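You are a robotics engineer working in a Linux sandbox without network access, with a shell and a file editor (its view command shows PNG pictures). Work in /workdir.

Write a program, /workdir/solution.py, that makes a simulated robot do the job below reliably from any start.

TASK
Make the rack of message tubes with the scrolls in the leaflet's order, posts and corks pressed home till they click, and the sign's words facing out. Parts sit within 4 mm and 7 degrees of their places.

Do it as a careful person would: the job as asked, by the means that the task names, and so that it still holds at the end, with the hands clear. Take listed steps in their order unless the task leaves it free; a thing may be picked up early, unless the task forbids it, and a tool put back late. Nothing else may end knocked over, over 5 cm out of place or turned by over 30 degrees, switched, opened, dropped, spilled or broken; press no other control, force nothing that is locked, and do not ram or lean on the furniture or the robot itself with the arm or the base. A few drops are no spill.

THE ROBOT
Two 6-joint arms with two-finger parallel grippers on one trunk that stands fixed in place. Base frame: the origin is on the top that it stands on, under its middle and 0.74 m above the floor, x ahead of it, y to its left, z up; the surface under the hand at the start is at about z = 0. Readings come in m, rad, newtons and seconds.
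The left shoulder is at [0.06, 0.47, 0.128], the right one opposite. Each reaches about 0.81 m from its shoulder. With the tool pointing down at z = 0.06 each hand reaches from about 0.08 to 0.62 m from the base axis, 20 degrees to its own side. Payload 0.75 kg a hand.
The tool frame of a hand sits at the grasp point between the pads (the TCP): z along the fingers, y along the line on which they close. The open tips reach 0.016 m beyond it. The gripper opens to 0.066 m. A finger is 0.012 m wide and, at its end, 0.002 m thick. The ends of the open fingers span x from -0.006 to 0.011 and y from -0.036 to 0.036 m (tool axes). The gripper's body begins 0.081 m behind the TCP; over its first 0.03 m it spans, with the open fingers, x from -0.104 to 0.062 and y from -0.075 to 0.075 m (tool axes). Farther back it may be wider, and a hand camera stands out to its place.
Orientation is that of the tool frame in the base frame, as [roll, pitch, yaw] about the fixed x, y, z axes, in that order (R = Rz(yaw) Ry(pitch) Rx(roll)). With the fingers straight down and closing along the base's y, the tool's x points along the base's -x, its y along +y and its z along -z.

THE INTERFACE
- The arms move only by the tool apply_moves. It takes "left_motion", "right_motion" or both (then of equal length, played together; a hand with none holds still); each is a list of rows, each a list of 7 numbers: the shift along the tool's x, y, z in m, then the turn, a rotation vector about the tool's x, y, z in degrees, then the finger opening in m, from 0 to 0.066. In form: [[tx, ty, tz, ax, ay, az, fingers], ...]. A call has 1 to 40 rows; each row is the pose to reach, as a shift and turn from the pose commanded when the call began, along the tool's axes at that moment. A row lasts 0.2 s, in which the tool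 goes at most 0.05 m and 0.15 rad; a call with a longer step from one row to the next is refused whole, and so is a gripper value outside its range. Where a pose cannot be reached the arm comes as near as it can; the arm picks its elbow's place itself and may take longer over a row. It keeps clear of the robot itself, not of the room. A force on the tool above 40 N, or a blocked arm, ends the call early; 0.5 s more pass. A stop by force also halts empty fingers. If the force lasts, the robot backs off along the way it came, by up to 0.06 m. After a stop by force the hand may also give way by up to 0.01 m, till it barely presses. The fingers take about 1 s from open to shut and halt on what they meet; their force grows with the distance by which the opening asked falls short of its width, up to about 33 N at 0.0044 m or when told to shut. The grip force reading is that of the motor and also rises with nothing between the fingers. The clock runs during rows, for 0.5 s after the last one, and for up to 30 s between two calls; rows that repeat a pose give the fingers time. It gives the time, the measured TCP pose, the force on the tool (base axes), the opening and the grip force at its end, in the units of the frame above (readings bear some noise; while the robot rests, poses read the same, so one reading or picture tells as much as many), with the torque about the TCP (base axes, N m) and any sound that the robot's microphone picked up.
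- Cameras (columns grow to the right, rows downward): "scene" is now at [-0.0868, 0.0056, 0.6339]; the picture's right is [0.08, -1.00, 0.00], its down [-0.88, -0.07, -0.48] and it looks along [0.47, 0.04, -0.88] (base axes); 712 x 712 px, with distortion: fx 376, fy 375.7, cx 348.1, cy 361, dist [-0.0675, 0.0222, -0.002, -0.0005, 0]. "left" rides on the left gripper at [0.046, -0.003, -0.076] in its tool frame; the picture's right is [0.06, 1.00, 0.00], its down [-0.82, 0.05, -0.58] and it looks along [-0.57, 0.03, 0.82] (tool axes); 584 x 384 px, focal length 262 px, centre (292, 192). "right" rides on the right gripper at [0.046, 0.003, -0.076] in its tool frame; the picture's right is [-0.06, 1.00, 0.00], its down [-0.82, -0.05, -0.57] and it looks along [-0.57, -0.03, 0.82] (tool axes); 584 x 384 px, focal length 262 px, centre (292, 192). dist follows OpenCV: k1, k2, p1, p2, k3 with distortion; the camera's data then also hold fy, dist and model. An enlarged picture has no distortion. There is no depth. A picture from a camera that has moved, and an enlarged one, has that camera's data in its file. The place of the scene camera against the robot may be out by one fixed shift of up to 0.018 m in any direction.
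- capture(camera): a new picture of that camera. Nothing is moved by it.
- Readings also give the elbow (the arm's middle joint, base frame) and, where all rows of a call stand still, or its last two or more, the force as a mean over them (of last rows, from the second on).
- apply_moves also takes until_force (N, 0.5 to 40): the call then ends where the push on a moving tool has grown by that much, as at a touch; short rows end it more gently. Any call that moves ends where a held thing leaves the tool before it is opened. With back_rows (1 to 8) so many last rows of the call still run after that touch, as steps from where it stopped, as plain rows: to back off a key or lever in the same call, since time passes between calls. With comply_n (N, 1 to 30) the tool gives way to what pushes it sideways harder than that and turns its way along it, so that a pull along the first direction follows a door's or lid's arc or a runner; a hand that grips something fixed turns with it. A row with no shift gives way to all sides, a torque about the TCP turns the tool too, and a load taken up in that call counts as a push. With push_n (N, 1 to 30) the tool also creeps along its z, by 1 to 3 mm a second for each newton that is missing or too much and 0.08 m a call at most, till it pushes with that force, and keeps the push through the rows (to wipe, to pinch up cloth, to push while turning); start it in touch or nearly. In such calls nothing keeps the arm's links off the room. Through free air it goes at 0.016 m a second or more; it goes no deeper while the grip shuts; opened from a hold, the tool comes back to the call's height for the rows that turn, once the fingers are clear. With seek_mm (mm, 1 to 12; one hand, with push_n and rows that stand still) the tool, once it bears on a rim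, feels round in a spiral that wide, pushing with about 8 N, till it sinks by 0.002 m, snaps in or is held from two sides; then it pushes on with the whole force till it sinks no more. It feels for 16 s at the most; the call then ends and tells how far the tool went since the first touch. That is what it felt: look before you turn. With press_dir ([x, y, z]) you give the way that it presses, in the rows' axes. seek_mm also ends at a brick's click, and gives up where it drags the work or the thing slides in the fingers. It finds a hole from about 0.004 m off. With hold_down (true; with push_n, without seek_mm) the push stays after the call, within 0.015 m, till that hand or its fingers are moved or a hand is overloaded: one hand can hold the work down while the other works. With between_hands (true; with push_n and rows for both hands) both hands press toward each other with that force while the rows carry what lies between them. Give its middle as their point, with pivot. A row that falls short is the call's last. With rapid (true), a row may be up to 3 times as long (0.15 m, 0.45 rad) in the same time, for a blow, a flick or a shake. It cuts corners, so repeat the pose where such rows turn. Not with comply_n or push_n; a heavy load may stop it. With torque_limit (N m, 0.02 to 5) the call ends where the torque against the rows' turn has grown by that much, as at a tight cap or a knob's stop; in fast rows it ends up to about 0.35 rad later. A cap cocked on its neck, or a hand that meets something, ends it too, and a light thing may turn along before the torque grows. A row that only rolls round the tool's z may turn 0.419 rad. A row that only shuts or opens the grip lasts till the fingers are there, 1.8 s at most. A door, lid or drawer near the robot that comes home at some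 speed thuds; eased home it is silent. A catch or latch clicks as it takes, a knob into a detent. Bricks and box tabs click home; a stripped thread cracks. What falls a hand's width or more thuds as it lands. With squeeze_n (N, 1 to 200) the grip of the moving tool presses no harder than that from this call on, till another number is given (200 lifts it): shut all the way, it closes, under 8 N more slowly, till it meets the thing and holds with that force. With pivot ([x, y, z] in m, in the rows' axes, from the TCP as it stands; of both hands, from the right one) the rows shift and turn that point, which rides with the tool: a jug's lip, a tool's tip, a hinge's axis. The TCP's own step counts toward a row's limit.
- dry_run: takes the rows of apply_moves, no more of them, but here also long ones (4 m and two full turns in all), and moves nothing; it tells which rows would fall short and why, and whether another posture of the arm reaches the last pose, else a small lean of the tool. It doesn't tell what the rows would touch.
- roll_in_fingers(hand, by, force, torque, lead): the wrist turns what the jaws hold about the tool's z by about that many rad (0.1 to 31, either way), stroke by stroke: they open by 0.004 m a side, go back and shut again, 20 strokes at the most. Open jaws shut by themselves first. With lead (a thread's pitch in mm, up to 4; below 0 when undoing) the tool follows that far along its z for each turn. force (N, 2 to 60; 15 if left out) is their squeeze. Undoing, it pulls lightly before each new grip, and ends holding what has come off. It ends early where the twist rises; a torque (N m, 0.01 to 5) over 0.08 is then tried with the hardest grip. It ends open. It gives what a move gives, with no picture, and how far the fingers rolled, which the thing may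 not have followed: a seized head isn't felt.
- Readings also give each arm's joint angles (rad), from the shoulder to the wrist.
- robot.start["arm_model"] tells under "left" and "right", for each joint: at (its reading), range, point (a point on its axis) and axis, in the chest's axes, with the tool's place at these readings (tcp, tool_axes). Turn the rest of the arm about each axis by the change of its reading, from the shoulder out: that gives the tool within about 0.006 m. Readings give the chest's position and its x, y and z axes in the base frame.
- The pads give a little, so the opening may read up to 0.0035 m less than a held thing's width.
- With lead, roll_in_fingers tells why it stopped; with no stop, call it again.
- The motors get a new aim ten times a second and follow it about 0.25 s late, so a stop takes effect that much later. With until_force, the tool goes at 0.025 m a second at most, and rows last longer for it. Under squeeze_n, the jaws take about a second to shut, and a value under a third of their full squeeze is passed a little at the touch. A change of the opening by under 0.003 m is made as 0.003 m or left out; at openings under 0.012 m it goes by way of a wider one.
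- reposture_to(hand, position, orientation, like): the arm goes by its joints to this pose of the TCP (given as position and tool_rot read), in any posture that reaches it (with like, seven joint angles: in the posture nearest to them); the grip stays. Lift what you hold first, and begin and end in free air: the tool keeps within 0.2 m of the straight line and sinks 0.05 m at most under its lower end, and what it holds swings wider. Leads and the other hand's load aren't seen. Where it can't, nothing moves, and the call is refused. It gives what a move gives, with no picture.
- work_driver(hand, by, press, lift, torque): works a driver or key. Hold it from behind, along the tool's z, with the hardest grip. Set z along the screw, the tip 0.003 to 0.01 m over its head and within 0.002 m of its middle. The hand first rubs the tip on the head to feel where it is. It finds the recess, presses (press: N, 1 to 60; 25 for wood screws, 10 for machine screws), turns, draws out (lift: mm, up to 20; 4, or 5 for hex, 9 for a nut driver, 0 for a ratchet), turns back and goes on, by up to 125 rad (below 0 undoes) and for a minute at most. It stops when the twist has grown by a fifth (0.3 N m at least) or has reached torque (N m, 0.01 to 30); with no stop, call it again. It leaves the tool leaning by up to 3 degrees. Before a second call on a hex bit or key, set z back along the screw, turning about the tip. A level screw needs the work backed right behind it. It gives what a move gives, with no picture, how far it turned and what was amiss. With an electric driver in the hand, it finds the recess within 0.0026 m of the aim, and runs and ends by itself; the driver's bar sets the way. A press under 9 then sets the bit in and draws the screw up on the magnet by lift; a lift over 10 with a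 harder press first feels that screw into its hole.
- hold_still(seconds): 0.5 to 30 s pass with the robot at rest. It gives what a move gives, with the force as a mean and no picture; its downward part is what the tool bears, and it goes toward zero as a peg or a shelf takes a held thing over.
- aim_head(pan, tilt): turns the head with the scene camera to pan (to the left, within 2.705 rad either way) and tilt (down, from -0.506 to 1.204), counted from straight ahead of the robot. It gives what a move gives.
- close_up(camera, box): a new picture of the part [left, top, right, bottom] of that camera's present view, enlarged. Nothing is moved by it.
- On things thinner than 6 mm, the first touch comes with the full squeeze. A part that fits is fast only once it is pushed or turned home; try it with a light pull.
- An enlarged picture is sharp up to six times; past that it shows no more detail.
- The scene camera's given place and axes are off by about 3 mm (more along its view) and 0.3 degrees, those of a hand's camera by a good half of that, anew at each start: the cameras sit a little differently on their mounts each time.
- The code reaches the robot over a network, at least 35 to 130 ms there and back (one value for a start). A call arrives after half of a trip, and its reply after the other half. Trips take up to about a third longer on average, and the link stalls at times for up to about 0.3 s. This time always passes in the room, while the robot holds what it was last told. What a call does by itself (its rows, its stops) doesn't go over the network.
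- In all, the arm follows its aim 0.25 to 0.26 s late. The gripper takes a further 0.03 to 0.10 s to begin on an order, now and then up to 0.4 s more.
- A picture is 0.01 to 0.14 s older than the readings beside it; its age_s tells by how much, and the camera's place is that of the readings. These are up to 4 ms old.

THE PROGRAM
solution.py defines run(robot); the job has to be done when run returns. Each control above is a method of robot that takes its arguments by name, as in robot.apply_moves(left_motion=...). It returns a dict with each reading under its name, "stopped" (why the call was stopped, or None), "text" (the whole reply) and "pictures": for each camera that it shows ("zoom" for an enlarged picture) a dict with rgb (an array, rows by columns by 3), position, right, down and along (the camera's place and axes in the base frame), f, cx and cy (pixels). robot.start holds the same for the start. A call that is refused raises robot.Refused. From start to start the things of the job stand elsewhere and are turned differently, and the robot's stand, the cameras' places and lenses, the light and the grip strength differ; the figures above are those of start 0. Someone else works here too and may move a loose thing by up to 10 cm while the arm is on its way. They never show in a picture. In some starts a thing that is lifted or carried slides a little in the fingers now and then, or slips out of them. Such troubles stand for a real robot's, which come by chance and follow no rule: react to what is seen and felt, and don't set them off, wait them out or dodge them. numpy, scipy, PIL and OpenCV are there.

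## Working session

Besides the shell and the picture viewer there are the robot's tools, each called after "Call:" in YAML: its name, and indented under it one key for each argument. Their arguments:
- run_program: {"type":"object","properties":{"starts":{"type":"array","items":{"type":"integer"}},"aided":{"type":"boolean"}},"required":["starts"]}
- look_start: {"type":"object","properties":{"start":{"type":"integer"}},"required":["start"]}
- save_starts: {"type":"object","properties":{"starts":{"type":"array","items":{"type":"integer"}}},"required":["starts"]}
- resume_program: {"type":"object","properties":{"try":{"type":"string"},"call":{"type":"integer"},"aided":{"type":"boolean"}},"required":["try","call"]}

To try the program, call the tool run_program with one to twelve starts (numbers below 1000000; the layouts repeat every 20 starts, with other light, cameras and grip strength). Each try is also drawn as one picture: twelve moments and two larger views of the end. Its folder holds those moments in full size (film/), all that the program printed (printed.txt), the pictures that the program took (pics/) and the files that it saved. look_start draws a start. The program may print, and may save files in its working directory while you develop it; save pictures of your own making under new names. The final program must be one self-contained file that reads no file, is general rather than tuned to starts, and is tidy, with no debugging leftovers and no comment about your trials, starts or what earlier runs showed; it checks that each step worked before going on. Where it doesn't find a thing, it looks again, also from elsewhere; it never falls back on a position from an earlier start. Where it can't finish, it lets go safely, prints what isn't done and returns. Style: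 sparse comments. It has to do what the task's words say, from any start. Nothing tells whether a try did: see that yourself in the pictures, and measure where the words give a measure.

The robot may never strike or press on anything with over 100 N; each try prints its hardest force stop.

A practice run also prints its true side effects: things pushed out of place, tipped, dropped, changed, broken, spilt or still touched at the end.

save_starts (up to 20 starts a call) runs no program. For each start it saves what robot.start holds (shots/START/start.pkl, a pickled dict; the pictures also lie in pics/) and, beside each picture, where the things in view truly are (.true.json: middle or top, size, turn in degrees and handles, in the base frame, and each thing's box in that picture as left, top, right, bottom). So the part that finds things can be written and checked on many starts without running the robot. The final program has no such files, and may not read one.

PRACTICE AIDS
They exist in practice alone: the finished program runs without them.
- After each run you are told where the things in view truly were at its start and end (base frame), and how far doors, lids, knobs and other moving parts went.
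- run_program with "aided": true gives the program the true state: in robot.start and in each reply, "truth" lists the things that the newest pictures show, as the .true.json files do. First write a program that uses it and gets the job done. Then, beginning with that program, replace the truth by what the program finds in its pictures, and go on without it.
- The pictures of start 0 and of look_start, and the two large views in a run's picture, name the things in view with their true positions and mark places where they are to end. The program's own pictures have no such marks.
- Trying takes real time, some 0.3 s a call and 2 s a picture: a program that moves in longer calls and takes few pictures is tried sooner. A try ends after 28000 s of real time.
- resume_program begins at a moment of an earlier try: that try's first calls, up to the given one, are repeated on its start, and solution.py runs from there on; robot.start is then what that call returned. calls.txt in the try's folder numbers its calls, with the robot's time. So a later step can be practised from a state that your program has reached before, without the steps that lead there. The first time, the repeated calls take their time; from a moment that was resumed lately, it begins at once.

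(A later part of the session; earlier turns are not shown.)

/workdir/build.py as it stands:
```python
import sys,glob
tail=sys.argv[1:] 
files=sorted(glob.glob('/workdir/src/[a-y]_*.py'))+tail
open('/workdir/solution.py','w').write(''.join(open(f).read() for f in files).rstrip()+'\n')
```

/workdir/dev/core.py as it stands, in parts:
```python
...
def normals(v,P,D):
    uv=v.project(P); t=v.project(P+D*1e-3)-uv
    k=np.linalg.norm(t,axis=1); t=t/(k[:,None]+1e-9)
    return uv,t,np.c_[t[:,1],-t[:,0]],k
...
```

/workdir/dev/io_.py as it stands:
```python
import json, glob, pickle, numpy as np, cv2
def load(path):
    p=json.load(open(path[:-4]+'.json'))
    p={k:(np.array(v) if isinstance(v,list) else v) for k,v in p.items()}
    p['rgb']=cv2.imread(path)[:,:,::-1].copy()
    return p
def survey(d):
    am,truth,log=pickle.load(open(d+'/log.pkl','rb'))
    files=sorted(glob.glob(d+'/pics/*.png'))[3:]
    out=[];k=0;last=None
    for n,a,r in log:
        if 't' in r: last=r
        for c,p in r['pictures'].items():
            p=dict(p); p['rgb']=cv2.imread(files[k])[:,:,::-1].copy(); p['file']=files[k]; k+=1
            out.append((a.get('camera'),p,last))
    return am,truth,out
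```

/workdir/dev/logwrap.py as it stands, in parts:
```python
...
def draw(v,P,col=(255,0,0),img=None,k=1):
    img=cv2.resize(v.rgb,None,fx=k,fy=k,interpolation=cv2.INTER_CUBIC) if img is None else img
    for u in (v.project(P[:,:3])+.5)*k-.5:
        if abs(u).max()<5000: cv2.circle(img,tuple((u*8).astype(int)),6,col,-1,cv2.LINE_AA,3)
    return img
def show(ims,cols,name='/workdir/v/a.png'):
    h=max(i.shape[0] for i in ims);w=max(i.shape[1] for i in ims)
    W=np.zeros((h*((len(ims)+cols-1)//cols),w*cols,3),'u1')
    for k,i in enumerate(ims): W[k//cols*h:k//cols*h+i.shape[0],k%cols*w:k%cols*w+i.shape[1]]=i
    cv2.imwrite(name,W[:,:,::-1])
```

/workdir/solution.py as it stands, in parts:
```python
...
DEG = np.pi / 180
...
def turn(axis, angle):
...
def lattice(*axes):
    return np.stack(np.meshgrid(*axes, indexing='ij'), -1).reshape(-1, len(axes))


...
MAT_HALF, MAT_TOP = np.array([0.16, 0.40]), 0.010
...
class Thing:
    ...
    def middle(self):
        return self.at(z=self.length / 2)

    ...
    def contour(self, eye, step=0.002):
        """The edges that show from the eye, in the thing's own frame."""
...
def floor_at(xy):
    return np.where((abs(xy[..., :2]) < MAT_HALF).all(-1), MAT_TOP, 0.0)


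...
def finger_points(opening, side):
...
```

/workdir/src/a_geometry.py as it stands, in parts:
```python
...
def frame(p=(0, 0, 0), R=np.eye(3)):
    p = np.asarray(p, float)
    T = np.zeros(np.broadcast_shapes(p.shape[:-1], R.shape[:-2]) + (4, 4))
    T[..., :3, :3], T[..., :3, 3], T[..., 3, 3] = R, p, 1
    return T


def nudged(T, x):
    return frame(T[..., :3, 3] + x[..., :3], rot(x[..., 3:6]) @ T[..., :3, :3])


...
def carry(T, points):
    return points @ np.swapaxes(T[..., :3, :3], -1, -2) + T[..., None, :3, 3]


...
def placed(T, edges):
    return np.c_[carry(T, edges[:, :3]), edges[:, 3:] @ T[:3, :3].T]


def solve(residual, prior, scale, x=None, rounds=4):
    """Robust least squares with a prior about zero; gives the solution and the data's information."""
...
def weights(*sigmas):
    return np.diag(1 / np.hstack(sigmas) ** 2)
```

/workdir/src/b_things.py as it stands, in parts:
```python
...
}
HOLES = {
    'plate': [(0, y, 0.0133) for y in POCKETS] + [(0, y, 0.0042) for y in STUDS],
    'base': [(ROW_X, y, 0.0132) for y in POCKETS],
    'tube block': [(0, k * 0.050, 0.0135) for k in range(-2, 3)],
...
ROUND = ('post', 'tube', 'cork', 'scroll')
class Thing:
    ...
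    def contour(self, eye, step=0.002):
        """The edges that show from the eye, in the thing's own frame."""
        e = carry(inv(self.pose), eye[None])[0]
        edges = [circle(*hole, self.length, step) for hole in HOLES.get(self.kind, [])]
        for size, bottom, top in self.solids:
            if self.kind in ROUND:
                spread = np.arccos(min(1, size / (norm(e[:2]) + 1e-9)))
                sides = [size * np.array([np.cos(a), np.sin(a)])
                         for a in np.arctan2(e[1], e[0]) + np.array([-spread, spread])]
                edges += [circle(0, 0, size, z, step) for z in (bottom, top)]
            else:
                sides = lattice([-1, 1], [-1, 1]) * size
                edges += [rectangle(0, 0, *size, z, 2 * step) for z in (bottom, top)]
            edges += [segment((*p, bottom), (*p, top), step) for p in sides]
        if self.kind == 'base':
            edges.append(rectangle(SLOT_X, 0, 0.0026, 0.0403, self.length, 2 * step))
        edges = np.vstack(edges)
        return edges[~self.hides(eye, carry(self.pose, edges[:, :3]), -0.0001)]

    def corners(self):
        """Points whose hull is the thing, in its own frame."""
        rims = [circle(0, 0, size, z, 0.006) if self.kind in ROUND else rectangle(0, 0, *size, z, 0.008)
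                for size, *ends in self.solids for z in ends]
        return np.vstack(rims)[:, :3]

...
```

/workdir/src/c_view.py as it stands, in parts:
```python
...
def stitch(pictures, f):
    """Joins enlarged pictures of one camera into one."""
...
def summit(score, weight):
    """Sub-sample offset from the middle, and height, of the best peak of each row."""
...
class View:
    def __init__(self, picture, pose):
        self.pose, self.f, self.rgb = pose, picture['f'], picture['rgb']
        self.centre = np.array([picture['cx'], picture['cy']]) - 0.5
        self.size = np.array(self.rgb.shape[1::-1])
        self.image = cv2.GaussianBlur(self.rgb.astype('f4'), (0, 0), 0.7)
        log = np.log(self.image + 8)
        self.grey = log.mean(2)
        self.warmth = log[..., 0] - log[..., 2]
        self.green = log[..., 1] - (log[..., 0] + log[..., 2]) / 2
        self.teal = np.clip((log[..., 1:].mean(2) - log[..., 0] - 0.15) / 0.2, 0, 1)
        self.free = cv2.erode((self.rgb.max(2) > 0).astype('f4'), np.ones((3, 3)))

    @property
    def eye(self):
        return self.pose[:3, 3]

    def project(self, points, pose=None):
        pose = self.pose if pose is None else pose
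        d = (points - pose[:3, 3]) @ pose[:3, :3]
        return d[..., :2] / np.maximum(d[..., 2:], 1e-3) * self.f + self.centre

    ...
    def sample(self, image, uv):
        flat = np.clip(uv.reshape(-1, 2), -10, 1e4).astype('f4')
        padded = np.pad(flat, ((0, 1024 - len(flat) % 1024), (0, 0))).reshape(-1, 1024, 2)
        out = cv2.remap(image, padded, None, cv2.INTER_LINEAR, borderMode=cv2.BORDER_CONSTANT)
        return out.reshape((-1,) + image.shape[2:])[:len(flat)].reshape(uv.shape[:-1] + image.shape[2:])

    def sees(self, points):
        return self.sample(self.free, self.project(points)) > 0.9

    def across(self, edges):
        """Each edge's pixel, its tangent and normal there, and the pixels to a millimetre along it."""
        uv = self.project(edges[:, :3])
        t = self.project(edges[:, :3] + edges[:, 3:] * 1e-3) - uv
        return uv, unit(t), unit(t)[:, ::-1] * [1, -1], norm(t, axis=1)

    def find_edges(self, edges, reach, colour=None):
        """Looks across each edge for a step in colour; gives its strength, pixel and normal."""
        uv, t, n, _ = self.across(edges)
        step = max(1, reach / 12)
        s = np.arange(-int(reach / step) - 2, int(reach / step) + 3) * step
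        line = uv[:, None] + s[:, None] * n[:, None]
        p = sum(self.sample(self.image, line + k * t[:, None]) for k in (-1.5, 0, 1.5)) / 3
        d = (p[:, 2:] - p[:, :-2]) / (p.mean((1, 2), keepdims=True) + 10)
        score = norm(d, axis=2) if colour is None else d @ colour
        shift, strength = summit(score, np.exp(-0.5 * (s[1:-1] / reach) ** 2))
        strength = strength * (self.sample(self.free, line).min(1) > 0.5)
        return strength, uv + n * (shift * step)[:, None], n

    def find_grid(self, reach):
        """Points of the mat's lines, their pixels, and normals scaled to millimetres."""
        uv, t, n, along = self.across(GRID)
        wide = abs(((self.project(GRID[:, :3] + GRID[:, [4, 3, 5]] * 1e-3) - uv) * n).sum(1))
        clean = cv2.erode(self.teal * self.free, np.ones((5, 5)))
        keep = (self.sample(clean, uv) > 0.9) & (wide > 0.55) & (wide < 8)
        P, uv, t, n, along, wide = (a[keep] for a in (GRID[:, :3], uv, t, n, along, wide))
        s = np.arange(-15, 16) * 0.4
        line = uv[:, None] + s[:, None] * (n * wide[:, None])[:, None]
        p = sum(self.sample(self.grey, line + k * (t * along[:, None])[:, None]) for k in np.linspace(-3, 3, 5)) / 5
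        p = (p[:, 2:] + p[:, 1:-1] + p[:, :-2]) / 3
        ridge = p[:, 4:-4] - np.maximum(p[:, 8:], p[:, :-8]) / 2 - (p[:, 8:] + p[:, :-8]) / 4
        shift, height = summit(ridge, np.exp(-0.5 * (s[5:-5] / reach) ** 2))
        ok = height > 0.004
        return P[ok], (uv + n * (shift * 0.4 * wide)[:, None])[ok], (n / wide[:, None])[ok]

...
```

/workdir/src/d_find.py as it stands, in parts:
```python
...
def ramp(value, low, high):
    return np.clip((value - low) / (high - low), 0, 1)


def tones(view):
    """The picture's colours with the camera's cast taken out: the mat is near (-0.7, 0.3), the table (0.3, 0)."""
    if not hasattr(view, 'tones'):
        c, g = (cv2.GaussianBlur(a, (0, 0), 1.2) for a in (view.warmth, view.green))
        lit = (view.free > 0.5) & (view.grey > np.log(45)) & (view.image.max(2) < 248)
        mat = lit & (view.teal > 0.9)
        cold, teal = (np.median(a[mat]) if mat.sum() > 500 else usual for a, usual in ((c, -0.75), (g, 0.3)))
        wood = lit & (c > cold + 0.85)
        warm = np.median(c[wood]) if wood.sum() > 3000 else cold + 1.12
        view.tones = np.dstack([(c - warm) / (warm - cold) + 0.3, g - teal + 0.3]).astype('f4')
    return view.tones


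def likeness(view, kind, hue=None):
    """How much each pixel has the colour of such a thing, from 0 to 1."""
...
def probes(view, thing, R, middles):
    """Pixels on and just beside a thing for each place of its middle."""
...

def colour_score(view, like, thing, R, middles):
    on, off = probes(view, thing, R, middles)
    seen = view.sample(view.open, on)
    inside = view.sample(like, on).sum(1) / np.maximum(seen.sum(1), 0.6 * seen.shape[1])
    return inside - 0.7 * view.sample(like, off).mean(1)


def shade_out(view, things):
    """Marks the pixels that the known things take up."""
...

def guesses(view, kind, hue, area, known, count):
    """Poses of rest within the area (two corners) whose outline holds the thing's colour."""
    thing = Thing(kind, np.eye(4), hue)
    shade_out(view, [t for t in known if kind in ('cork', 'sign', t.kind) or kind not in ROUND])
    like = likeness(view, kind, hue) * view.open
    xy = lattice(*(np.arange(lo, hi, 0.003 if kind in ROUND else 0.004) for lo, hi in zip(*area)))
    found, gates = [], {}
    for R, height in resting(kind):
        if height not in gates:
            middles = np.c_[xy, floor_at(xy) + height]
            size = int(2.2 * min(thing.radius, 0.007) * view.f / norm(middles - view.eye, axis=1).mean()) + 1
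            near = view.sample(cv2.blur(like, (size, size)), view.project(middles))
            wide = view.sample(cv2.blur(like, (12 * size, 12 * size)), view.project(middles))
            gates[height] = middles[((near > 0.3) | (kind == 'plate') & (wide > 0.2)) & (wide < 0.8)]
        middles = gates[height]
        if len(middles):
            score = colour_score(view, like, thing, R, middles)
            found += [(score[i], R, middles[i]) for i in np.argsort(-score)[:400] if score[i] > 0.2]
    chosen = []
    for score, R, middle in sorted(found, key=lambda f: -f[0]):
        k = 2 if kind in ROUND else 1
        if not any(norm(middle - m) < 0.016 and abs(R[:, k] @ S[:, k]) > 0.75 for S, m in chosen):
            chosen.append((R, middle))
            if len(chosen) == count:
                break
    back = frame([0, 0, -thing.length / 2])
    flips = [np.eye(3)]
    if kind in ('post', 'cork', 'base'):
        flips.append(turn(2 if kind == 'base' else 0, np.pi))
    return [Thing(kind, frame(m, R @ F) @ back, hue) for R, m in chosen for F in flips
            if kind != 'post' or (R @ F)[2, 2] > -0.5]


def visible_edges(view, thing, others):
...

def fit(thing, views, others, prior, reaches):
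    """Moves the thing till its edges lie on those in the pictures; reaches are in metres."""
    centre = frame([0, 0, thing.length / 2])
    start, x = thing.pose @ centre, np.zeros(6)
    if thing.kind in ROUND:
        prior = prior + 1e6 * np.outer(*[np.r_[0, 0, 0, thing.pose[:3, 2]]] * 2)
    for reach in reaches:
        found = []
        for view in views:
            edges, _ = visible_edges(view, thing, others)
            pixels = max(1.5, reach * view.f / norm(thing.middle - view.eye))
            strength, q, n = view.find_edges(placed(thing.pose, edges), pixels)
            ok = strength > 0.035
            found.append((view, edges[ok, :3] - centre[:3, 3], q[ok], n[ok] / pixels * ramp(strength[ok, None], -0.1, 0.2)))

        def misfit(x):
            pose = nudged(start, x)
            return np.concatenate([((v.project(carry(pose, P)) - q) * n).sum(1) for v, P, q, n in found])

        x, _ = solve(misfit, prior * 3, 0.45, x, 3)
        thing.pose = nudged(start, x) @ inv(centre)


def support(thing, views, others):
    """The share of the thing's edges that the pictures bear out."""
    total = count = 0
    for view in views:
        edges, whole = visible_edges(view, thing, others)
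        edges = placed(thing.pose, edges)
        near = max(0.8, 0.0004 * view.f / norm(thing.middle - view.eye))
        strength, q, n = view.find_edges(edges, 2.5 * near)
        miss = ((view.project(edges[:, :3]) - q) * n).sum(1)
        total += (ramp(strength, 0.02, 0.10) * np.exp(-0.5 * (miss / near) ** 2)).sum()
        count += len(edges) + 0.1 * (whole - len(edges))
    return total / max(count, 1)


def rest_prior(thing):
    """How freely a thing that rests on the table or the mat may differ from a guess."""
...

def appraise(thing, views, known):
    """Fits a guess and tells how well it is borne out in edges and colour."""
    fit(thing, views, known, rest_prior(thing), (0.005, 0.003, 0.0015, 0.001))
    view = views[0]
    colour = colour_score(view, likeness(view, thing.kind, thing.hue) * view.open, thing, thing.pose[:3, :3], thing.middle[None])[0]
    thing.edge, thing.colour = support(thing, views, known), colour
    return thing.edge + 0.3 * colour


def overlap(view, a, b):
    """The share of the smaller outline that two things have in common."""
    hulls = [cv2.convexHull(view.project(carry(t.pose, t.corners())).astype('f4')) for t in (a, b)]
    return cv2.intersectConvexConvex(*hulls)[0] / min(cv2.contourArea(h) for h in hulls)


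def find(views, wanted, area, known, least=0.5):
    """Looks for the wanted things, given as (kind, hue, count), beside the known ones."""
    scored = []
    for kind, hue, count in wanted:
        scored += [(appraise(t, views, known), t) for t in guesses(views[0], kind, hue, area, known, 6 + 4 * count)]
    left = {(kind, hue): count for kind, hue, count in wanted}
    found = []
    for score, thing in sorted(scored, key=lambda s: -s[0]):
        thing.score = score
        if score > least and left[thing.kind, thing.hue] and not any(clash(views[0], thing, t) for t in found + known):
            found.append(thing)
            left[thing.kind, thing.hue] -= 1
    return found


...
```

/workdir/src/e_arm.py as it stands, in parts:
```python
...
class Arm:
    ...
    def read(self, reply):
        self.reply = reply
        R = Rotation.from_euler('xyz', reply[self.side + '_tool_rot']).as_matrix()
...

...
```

View /workdir/v/a.png

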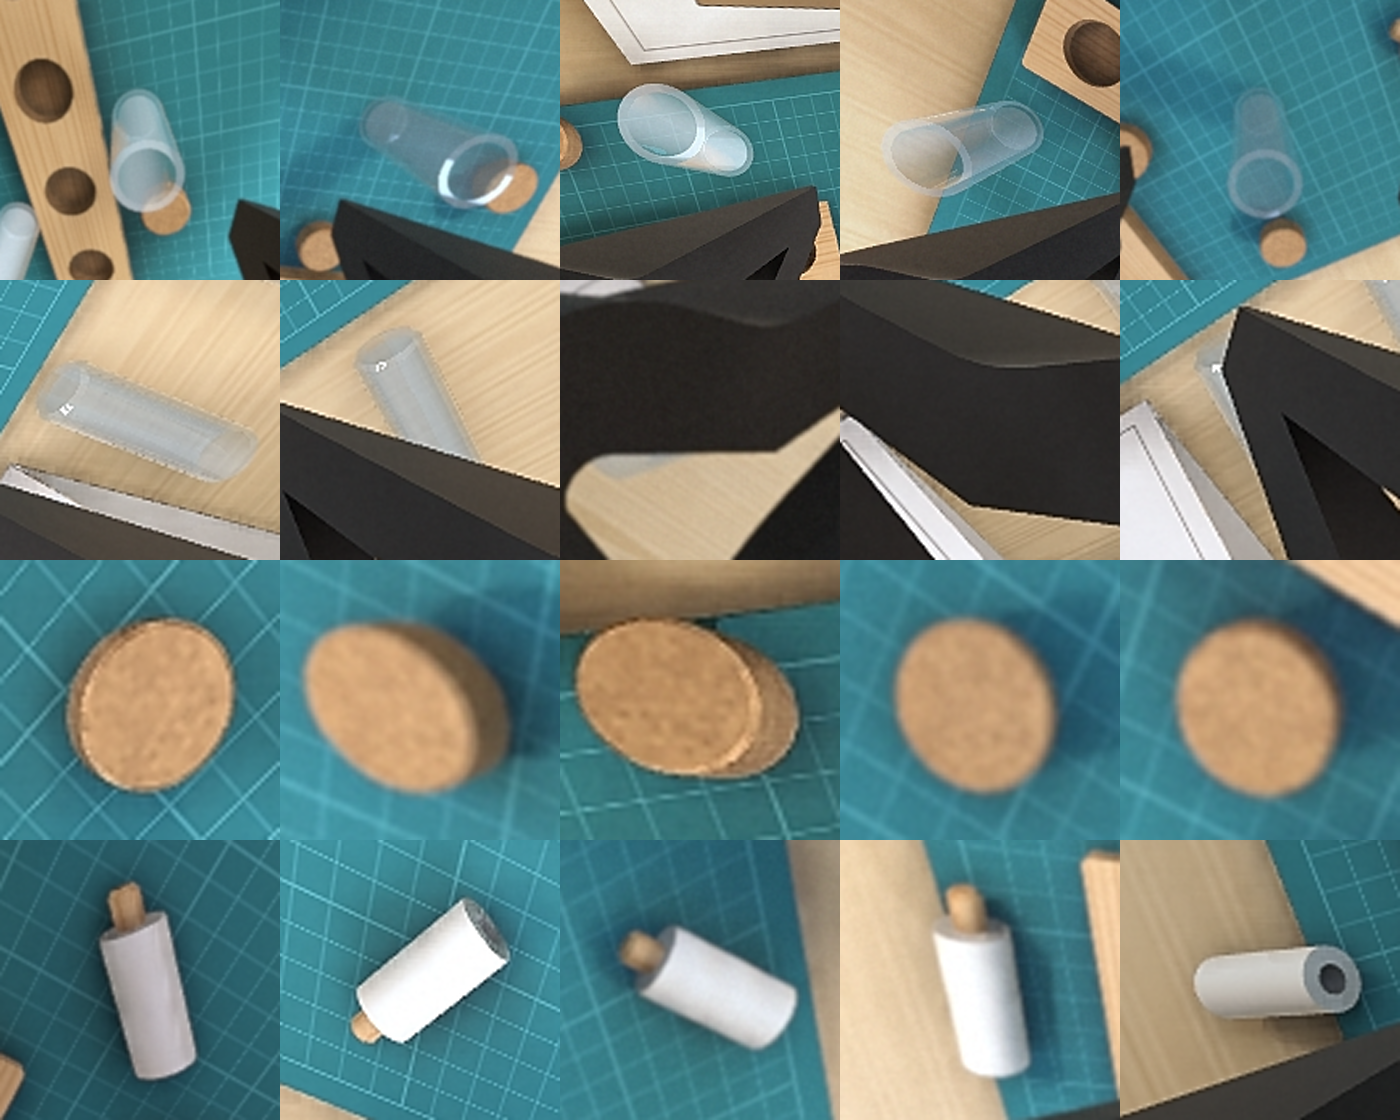

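```bash
cd /workdir; python3 - <<'EOF'
import re
p='src/c_view.py'; s=open(p).read()
old=s[s.index("    def find_edges("):s.index("    def find_grid(")]
new='''    def profiles(self, edges, reach, colour=None):
        """The steps in colour along a line across each edge; also the lines' offsets, middles and normals."""
        uv, t, n, _ = self.across(edges)
        step = max(1, reach / 20)
        s = np.arange(-int(reach / step) - 2, int(reach / step) + 3) * step
        line = uv[:, None] + s[:, None] * n[:, None]
        p = sum(self.sample(self.image, line + k * t[:, None]) for k in (-1.5, 0, 1.5)) / 3
        d = (p[:, 2:] - p[:, :-2]) / (p.mean((1, 2), keepdims=True) + 10)
        if colour is None:
            grey = d.mean(2, keepdims=True)
            score = np.hypot(1.4 * grey[..., 0], 2.5 * norm(d - grey, axis=2))
        else:
            score = d @ colour
        free = self.sample(self.free, line) > 0.9
        return score * (free[:, 2:] & free[:, :-2]), s[1:-1], uv, n

    def find_edges(self, edges, reach, colour=None):
        """The strength, pixel and normal of the best step in colour near each edge."""
        score, s, uv, n = self.profiles(edges, reach, colour)
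        shift, strength = summit(score, np.exp(-0.5 * (s / reach) ** 2))
        return strength, uv + n * (shift * (s[1] - s[0]))[:, None], n

'''
s=s.replace(old,new); open(p,'w').write(s)
p='src/d_find.py'; s=open(p).read()
old=s[s.index("def fit("):s.index("def support(")]
new='''def search_edges(thing, views, others, prior, reach):
    """The nudge that lays most of the thing's edges on steps in colour (cross-entropy search)."""
    tables = []
    for view in views:
        edges = placed(thing.pose, visible_edges(view, thing, others)[0])
        score, s, uv, n = view.profiles(edges, reach * view.f / norm(thing.middle - view.eye))
        slope = ((view.project(edges[:, None, :3] + 1e-4 * np.eye(3)) - uv[:, None]) * n[:, None]).sum(2) / 1e-4
        J = np.c_[slope, np.cross(edges[:, :3] - thing.middle, slope)] / (s[1] - s[0])
        tables.append((view, (score / (score + 0.12)).astype('f4'), J))
    random = np.random.default_rng(0)
    mean = np.zeros(6)
    spread = inv(prior + weights([0.6 * reach] * 3, [0.6 * reach / norm(thing.corners().std(0))] * 3))
    for _ in range(5):
        X = random.multivariate_normal(mean, spread, 500)
        X[0] = mean
        gain = -0.5 * ((X @ prior) * X).sum(1)
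        for view, score, J in tables:
            if len(J):
                where = np.dstack(np.broadcast_arrays(X @ J.T + score.shape[1] // 2, np.arange(len(J))))
                gain += 0.7 * view.sample(score, where).sum(1)
        best = X[np.argsort(-gain)[:12]]
        mean, spread = best[0], np.cov(best.T) + 0.05 * spread
    return mean


def fit(thing, views, others, prior, reach):
    """Moves the thing by up to the reach, till its edges lie on those in the pictures."""
    centre = frame([0, 0, thing.length / 2])
    start = thing.pose @ centre
    if thing.kind in ROUND:
        prior = prior + 1e6 * np.outer(*[np.r_[0, 0, 0, thing.pose[:3, 2]]] * 2)
    x = search_edges(thing, views, others, prior, reach)
    thing.pose = nudged(start, x) @ inv(centre)

    def misfit(x):
        pose = nudged(start, x)
        return np.concatenate([((v.project(carry(pose, P)) - q) * n).sum(1) for v, P, q, n in found])

    for reach in (0.0012, 0.0007):
        found = []
        for view in views:
            edges, _ = visible_edges(view, thing, others)
            pixels = max(1.5, reach * view.f / norm(thing.middle - view.eye))
            strength, q, n = view.find_edges(placed(thing.pose, edges), pixels)
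            ok = strength > 0.04
            found.append((view, edges[ok, :3] - centre[:3, 3], q[ok], n[ok] / pixels * ramp(strength[ok, None], -0.1, 0.2)))
        x, _ = solve(misfit, prior * 3, 0.45, x, 3)
        thing.pose = nudged(start, x) @ inv(centre)


'''
s=s.replace(old,new)
s=s.replace("rest_prior(thing), (0.005, 0.003, 0.0015, 0.001))","rest_prior(thing), 0.008 if thing.kind in ROUND else 0.014)")
s=s.replace("ramp(strength, 0.02, 0.10)","ramp(strength, 0.03, 0.15)")
s=s.replace("if kind in ('post', 'cork', 'base'):","if kind in ('post', 'cork', 'tube', 'base'):").replace("if kind != 'post' or (R @ F)[2, 2] > -0.5]","if kind == 'cork' or (R @ F)[2, 2] > -0.5]")
open(p,'w').write(s)
p='src/b_things.py'; s=open(p).read()
s=s.replace("""        edges = np.vstack(edges)
        return edges[~self""","""        edges = np.vstack(edges)
        if self.kind == 'tube':
            return edges
        return edges[~self""")
s=s.replace("HOLES = {\n","HOLES = {\n    'tube': [(0, 0, 0.0096)],\n")
open(p,'w').write(s)
EOF
python3 build.py; python3 dev/u1.py 4 0 | cut -c1-110
```

```text
start 4 2.4 2.2
  tube block   1.14 e0.87 c0.90 [ 72.1 260.   18. ] tilt 0 yaw 0 
  plate        1.12 e0.82 c1.00 [-95.4   0.   21.7] tilt 0 yaw 0 err 0.8 y-90 t0
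  sign         1.11 e0.88 c0.75 [ -95.2 -239.8   24.9] tilt 0 yaw 0 err 0.3 y-90 t0
  base         1.10 e0.80 c1.00 [14.8  0.1 18.2] tilt 0 yaw 0 
  scroll block 1.04 e0.80 c0.80 [  72.3 -260.    20.8] tilt 0 yaw 0 
  cork         1.14 e0.84 c1.00 [113.2 255.6  20.5] tilt 0 yaw 10 err 1.1 y178 t0
  cork         1.13 e0.83 c1.00 [ 155.8 -366.    10.5] tilt 0 yaw 125 
  post         1.05 e0.79 c0.87 [-178.2  281.4    8.6] tilt 90 yaw 68 err 10.1 y159 t90
  post         1.05 e0.78 c0.90 [-194.1  197.4    8.2] tilt 87 yaw -131 err 1.3 y139 t90
  cork         1.03 e0.73 c1.00 [110.   18.9  20.5] tilt 0 yaw -175 
  cork         1.00 e0.70 c1.00 [138.9 156.6  20.5] tilt 0 yaw -159 
  tube         0.93 e0.63 c1.00 [142.9 363.7  52.5] tilt 0 yaw -79 err 1.3 y131 t0
  tube         0.87 e0.57 c1.00 [139.7 299.6  52.6] tilt 0 yaw -68 err 1.0 y117 t0
  tube         0.83 e0.57 c0.87 [ 44.6 419.6  10.8] tilt 91 yaw -139 
  tube         0.82 e0.57 c0.82 [114.7 -65.   25.8] tilt 91 yaw -3 err 38.8 y-169 t0
  tube         0.78 e0.48 c1.00 [ -0.6 166.8  52.6] tilt 0 yaw 113 err 0.9 y140 t0
  cork         0.65 e0.39 c0.88 [ 71.1 413.1  11.5] tilt 92 yaw 33 err 3.2 y-179 t90
start 0 2.2 2.5
  base         1.23 e0.93 c1.00 [14.8  0.1 18.3] tilt 0 yaw 0 
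  plate        1.23 e0.93 c1.00 [-95.3   0.1  21.7] tilt 0 yaw 0 err 0.7 y-90 t0
  tube block   1.14 e0.86 c0.93 [ 72.1 260.1  18.1] tilt 0 yaw 0 
  sign         1.10 e0.88 c0.75 [ -95.1 -239.8   24.9] tilt 0 yaw 0 err 0.3 y-90 t0
  scroll block 1.04 e0.80 c0.82 [  72.3 -260.    20.9] tilt 0 yaw 0 
  post         1.16 e0.86 c0.98 [-179.2   92.     9.5] tilt 89 yaw 21 err 1.7 y-71 t83
  cork         1.11 e0.81 c1.00 [157.9 268.   10.5] tilt 0 yaw -158 err 14.3 y39 t0
  cork         1.10 e0.80 c1.00 [  -6.7 -166.6   20.5] tilt 0 yaw 158 
  post         1.07 e0.81 c0.87 [-94.6 373.   18.6] tilt 88 yaw -108 err 0.5 y162 t90
  cork         1.07 e0.77 c1.00 [123.1  40.   20.5] tilt 0 yaw -179 
  cork         1.01 e0.71 c1.00 [ 23.2 329.5  20.4] tilt 0 yaw -156 err 1.1 y-18 t0
  tube         0.94 e0.64 c1.00 [141.9 459.4  12. ] tilt 90 yaw -85 err 0.4 y-176 t90
  cork         0.82 e0.53 c0.97 [  42.1 -407.7   12.2] tilt 75 yaw -82 
  tube         0.77 e0.52 c0.83 [ 57.1 300.7  22. ] tilt 90 yaw 33 err 44.2 y178 t0
  tube         0.74 e0.47 c0.90 [110.7 328.5  52.6] tilt 0 yaw 123 err 0.9 y100 t0
  tube         0.67 e0.44 c0.76 [144.7 103.4  52.5] tilt 0 yaw -116 err 1.0 y161 t0
  tube         0.62 e0.44 c0.58 [ 184.6 -176.3   13. ] tilt 80 yaw -99 
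```

```bash
cd /workdir; python3 - <<'EOF'
p='src/d_find.py'; s=open(p).read()
s=s.replace("""            middles = np.c_[xy, floor_at(xy) + height]
""","""            middles = np.c_[xy, floor_at(xy) + height]
            if kind in ROUND:
                outside = (abs(xy) - MAT_HALF).max(1)
                middles = middles[(outside < 0) | (outside > 0.6 * thing.radius * (R[2, 2] != 0))]
""")
s=s.replace("if not any(norm(middle - m) < 0.016 and abs","if not any(norm((middle - m) * [1, 1, 2]) < 0.018 and abs")
old=s[s.index("def appraise("):s.index("def overlap(")]
new='''def witnesses(thing, views):
    """The first view, and the two others that show the thing best."""
    corners = carry(thing.pose, thing.corners())
    worth = [view.sees(corners).mean() ** 3 / norm(thing.middle - view.eye) for view in views[1:]]
    return views[:1] + [views[1 + i] for i in np.argsort(worth)[::-1][:2] if worth[i] > 1]


def appraise(thing, views, known):
    """Fits a guess and tells how well it is borne out in edges and colour."""
    views = witnesses(thing, views)
    reach = 0.008 if thing.kind in ROUND else 0.014
    fit(thing, views[:1], known, rest_prior(thing), reach)
    if len(views) > 1:
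        fit(thing, views, known, rest_prior(thing), 0.005)
    thing.colour = np.mean([colour_score(view, thing, thing.pose[:3, :3], thing.middle[None]) for view in views])
    thing.edge = support(thing, views, known)
    return thing.edge + 0.3 * thing.colour


'''
s=s.replace(old,new)
old=s[s.index("def colour_score("):s.index("def guesses(")]
new='''def colour_score(view, thing, R, middles):
    like, clear = view.likeness[thing.kind, thing.hue]
    on, off = probes(view, thing, R, middles)
    seen = view.sample(clear, on)
    return view.sample(like, on).sum(1) / np.maximum(seen.sum(1), 0.6 * seen.shape[1]) - 0.7 * view.sample(like, off).mean(1)


def map_likeness(view, kind, hue, known):
    """Keeps the likeness with the view, leaving out the known things that are of such a colour."""
    clear = view.free.copy()
    for thing in known:
        points = carry(thing.pose, thing.corners())
        alike = kind in ('cork', 'sign', thing.kind) or kind not in ROUND
        if alike and ((points - view.eye) @ view.pose[:3, 2]).min() > 0.02:
            cv2.fillConvexPoly(clear, cv2.convexHull(view.project(points).astype('i4')), 0)
    view.likeness[kind, hue] = likeness(view, kind, hue) * clear, clear


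'''
s=s.replace(old,new)
s=s.replace("def guesses(view, kind, hue, area, known, count):","def guesses(view, kind, hue, area, count):")
s=s.replace("""    shade_out(view, [t for t in known if kind in ('cork', 'sign', t.kind) or kind not in ROUND])
    like = likeness(view, kind, hue) * view.open
""","""    like = view.likeness[kind, hue][0]
""")
s=s.replace("colour_score(view, like, thing, R, middles)","colour_score(view, thing, R, middles)")
s=s.replace("""        scored += [(appraise(t, views, known), t) for t in guesses(views[0], kind, hue, area, known, 6 + 4 * count)]""",
"""        for view in views:
            map_likeness(view, kind, hue, known)
        scored += [(appraise(t, views, known), t) for t in guesses(views[0], kind, hue, area, 6 + 5 * count)]""")
s=s.replace("if not hasattr(view, 'tones'):","if view.tones is None:")
open(p,'w').write(s)
p='src/c_view.py'; s=open(p).read()
s=s.replace("np.ones((3, 3)))\n","np.ones((3, 3)))\n        self.tones, self.likeness = None, {}\n",1)
open(p,'w').write(s)
EOF
python3 build.py; cat > dev/u1.py <<'EOF'
import sys,time; sys.path[:0]=['dev','.']
from io_ import load
from logwrap import draw,show
from solution import *
import pickle
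np.set_printoptions(precision=1,suppress=True,linewidth=200)
M=pickle.load(open('dev/mosaics.pkl','rb')); hp=pickle.load(open('dev/handposes.pkl','rb'))
ims=[]
for s in map(int,sys.argv[1:]):
    pic,T,truth=M[s]; v=View(stitch([pic],1100),T); t0=time.time(); vs=[v]
    for s_,c,r,C,Tc,n,inl,H,f in hp[s*20:s*20+6]+hp[s*20+10:s*20+14]:
        w=View(load(f),Tc)
        for side in(-1,1): cv2.fillConvexPoly(w.free,cv2.convexHull(w.project(carry(Tc@inv(C),finger_points(.068,side)[:52])).astype('i4')),0)
        w.free=cv2.erode(w.free,np.ones((7,7))); vs.append(w)
    fx=find(vs,[(k,None,1) for k in('base','plate','tube block','scroll block','sign')],([-.16,-.4],[.16,.4]),[]); t1=time.time()
    th=find(vs,[('tube',None,5),('post',None,2),('cork',None,5)],([-.27,-.52],[.27,.54]),fx,0.3)
    print('start',s,'%.1f %.1f'%(t1-t0,time.time()-t1),len(fx),len(th),' '.join('%s%.2f'%(t.kind[0],t.score) for t in fx+th))
    img=None
    for t in fx+th: img=draw(v,placed(t.pose,t.contour(v.eye)),img=img)
    for u in truth:
        d=[(norm(np.array(u['centre'])-[.365,.015,0]-t.middle),t) for t in fx+th if t.kind in u['name']]
        if not d: continue
        dd,t=min(d,key=lambda a:a[0]); tilt=np.arccos(t.pose[2,2])/DEG; yaw=np.arctan2(*t.pose[1::-1,2])/DEG
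        dy=(yaw-u['yaw']-90+180)%360-180 if u['tilt']>30 and u['tilt']<150 else 0
        if dd>.0022 or abs(tilt-u['tilt'])>5 or abs(dy)>5: print('   ',u['name'],u['centre'],u['tilt'],'err %.1f tilt %d dyaw %d e%.2f c%.2f'%(dd*1e3,tilt,dy,t.edge,t.colour))
    ims.append(img[150:720,60:1560])
show(ims[:3],1)
EOF
python3 dev/u1.py 0 1 2 3 4 | cut -c1-170 > /tmp/o1 & python3 dev/u1.py 5 6 7 8 9 | cut -c1-170 >/tmp/o2; wait; cat /tmp/o1 /tmp/o2
```

```text
start 0 14.4 12.4 5 12 b1.19 p1.16 t1.11 s0.93 s0.90 c1.16 c1.08 c1.01 p1.00 p0.92 t0.77 c0.74 t0.74 c0.74 t0.70 t0.69 t0.64
    message tube [0.507, 0.474, 0.012] 90 err 0.6 tilt 90 dyaw 179 e0.48 c0.86
    message tube [0.396, 0.298, 0.053] 0 err 44.2 tilt 90 dyaw 0 e0.52 c0.83
start 1 15.1 9.6 5 12 b1.21 t1.18 s1.01 p0.99 s0.89 p1.16 c1.13 c1.12 c1.11 c1.11 p1.04 t0.84 c0.81 t0.80 t0.78 t0.77 t0.77
    rack post [0.277, 0.167, 0.019] 90 err 0.6 tilt 90 dyaw -30 e0.90 c0.86
    rack post [0.268, 0.212, 0.019] 90 err 10.6 tilt 89 dyaw 149 e0.78 c0.87
start 2 14.3 9.4 5 12 b1.23 p1.22 t1.13 s0.87 s0.87 c1.13 c1.08 p1.02 c0.94 c0.91 t0.79 t0.75 p0.74 t0.73 t0.71 t0.68 c0.53
    message tube [0.378, 0.465, 0.012] 90 err 3.5 tilt 91 dyaw -1 e0.57 c0.75
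    rack post [0.217, -0.036, 0.019] 90 err 56.5 tilt 112 dyaw 82 e0.78 c0.81
    rack post [0.192, 0.015, 0.014] 113 err 0.5 tilt 112 dyaw -133 e0.78 c0.81
start 3 13.0 9.4 5 12 b1.19 p1.15 s1.00 s0.95 t0.88 c1.16 p1.12 p1.06 c1.03 c1.01 c1.01 c0.92 t0.86 t0.82 t0.77 t0.70 t0.61
    message tube [0.584, 0.303, 0.012] 90 err 2.6 tilt 89 dyaw 0 e0.57 c0.86
    message tube [0.49, 0.114, 0.053] 0 err 43.7 tilt 0 dyaw 0 e0.47 c0.74
start 4 13.8 8.3 5 12 p1.12 b1.08 t1.08 s0.99 s0.82 c1.16 c1.09 c1.05 c0.90 c0.86 p0.86 t0.81 p0.81 t0.80 t0.74 t0.74 t0.57
    message tube [0.507, 0.378, 0.053] 0 err 64.4 tilt 0 dyaw 0 e0.53 c0.95
    rack post [0.183, 0.287, 0.009] 90 err 10.0 tilt 90 dyaw -179 e0.65 c0.52
    cork stopper [0.434, 0.43, 0.013] 90 err 1.0 tilt 88 dyaw 178 e0.66 c0.78
start 5 13.8 10.9 5 12 p1.22 t1.21 b1.21 s0.93 s0.65 c1.16 c1.15 c1.09 c1.00 p0.97 t0.80 p0.80 c0.80 t0.72 t0.69 t0.65 t0.65
    message tube [0.33, 0.369, 0.053] 0 err 60.5 tilt 0 dyaw 0 e0.43 c0.87
    message tube [0.575, 0.407, 0.012] 90 err 195.5 tilt 0 dyaw 82 e0.43 c0.87
    rack post [0.187, 0.238, 0.011] 83 err 0.4 tilt 83 dyaw 177 e0.73 c0.80
    rack post [0.224, 0.317, 0.019] 90 err 87.3 tilt 83 dyaw 161 e0.73 c0.80
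start 6 12.7 13.8 5 12 p1.22 b1.18 t1.13 s0.95 s0.90 c1.08 c1.05 p0.97 c0.88 p0.88 t0.83 t0.80 t0.76 t0.75 t0.71 c0.57 c0.56
    message tube [0.412, 0.465, 0.012] 90 err 0.6 tilt 91 dyaw -179 e0.57 c0.77
    message tube [0.493, 0.193, 0.053] 0 err 68.2 tilt 80 dyaw 0 e0.51 c0.67
    cork stopper [0.337, 0.432, 0.013] 90 err 2.8 tilt 59 dyaw -30 e0.46 c0.33
start 7 12.3 8.1 5 12 p1.21 b1.20 t1.18 s1.01 s0.85 c1.13 c1.13 c1.05 c1.01 c1.01 p0.97 p0.96 t0.85 t0.82 t0.75 t0.71 t0.71
    message tube [0.437, 0.225, 0.056] 0 err 49.8 tilt 98 dyaw 0 e0.48 c0.91
    rack post [0.2, 0.294, 0.017] 68 err 9.7 tilt 111 dyaw -51 e0.73 c0.77
start 8 10.8 11.1 5 12 t1.23 p1.21 b1.19 s1.06 s0.92 c1.11 p1.08 c1.08 c0.99 p0.97 c0.88 c0.84 t0.79 t0.77 t0.74 t0.73 t0.68
    message tube [0.382, 0.466, 0.012] 90 err 171.0 tilt 0 dyaw -132 e0.50 c0.97
start 9 12.5 13.4 5 12 p1.26 b1.22 t1.12 s1.02 s0.90 c1.16 c1.12 c1.09 p1.09 c1.08 c1.07 p0.88 t0.87 t0.81 t0.78 t0.72 t0.68
    message tube [0.577, 0.259, 0.012] 90 err 1.8 tilt 91 dyaw 179 e0.58 c0.76
    message tube [0.583, 0.329, 0.012] 90 err 2.5 tilt 89 dyaw 0 e0.65 c0.73
    rack post [0.167, 0.254, 0.009] 90 err 9.9 tilt 89 dyaw 179 e0.73 c0.51
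```

```bash
cd /workdir; cat > dev/u3.py <<'EOF'
import sys,time; sys.path[:0]=['dev','.']
from logwrap import draw,show
from solution import *
import pickle
M=pickle.load(open('dev/mosaics.pkl','rb')); ims=[]
for s in map(int,sys.argv[1:]):
    pic,T,truth=M[s]; v=View(stitch([pic],1100),T)
    L=np.dstack([likeness(v,k) for k in('cork','post','tube')])
    ims+=[v.rgb[130:740,60:960],(L*255).astype('u1')[130:740,60:960]]
show([cv2.resize(i,None,fx=.8,fy=.8,interpolation=cv2.INTER_AREA) for i in ims],2)
EOF
python3 dev/u3.py 2 5 8
```

```text
(no output)
```

View /workdir/v/a.png

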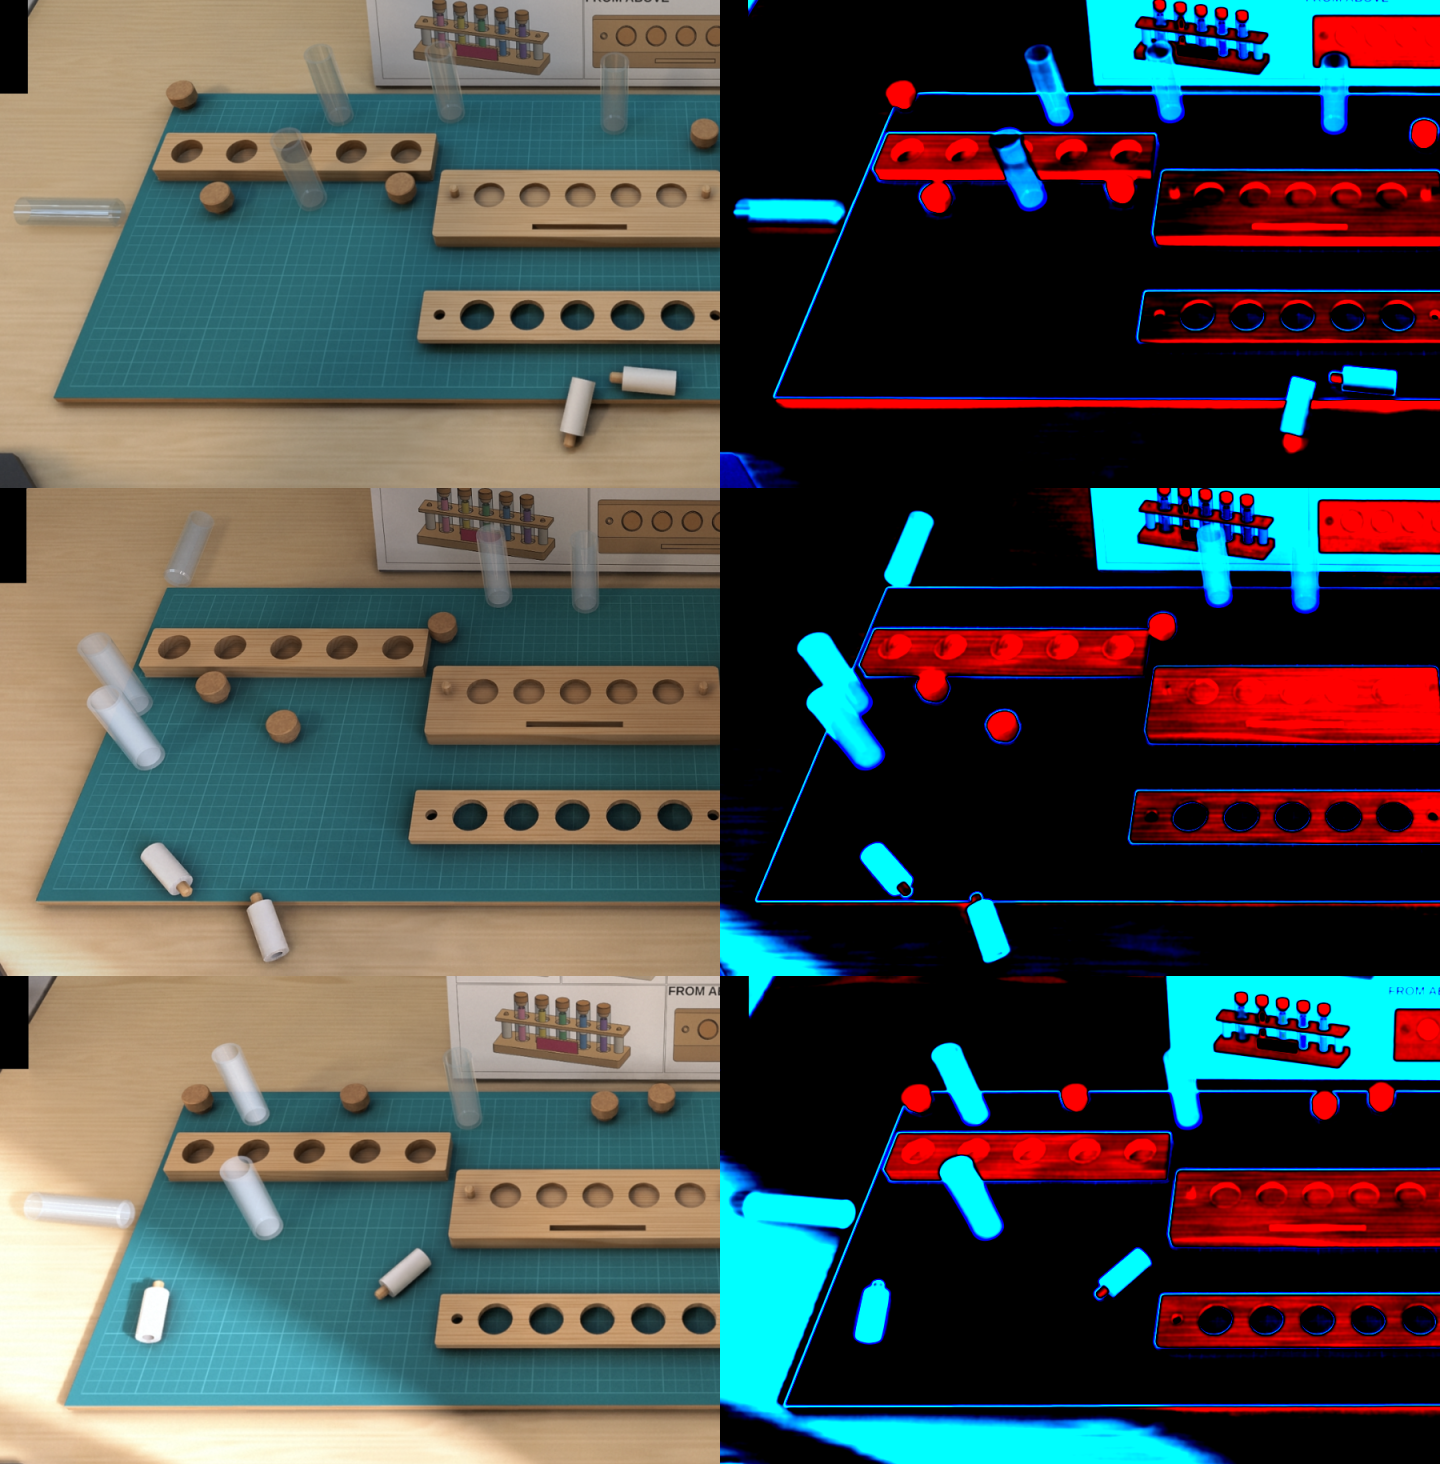

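```bash
cd /workdir; cat > dev/u4.py <<'EOF'
import sys,time; sys.path[:0]=['dev','.']
from logwrap import draw,show
from io_ import survey
from solution import *
import pickle
from scipy.optimize import least_squares
np.set_printoptions(precision=4,suppress=True,linewidth=200)
M=pickle.load(open('dev/mosaics.pkl','rb')); ims=[]
for s,px in ((0,[(244,94),(497,94),(484,271),(259,272)]),(3,[(216,95),(470,95),(457,272),(233,272)])):
    pics=survey(f'runs/005_start{s}')[2]; v=View(pics[1][1],M[s][1])
    def C(p): 
        x,y,w,h,l,yaw=p; return carry(frame([x,y,0],turn(2,yaw)@turn(1,l)),np.array([[0,w/2,h],[0,-w/2,h],[0,-w/2,0],[0,w/2,0]]))
    r=least_squares(lambda p:(v.project(C(p))-px).ravel(),[.19,0,.4,.3,.2,0]); print(r.x,r.fun)
for s in range(10):
    pics=survey(f'runs/005_start{s}')[2]; v=View(pics[8][1],M[s][1])
    T=frame([r.x[0],0,0],turn(1,r.x[4]))
    P=carry(T,lattice([0],np.arange(.26,-.30,-.001),np.arange(.30,-.02,-.001))).reshape(560,320,3).transpose(1,0,2)
    ims.append(v.sample(v.rgb,v.project(P)))
show(ims[:9],3)
EOF
python3 dev/u4.py
```

```text
[ 0.1858 -0.0119  0.4261  0.3048  0.5703  0.0092] [ 0.3489  0.4237  0.312  -0.4286 -0.3527 -0.0836 -0.3902  0.0877]
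[ 0.1894  0.023   0.4245  0.3035  0.545  -0.0075] [-0.2694 -0.1544 -0.4228  0.152   0.4779  0.2999  0.3059 -0.298 ]
```

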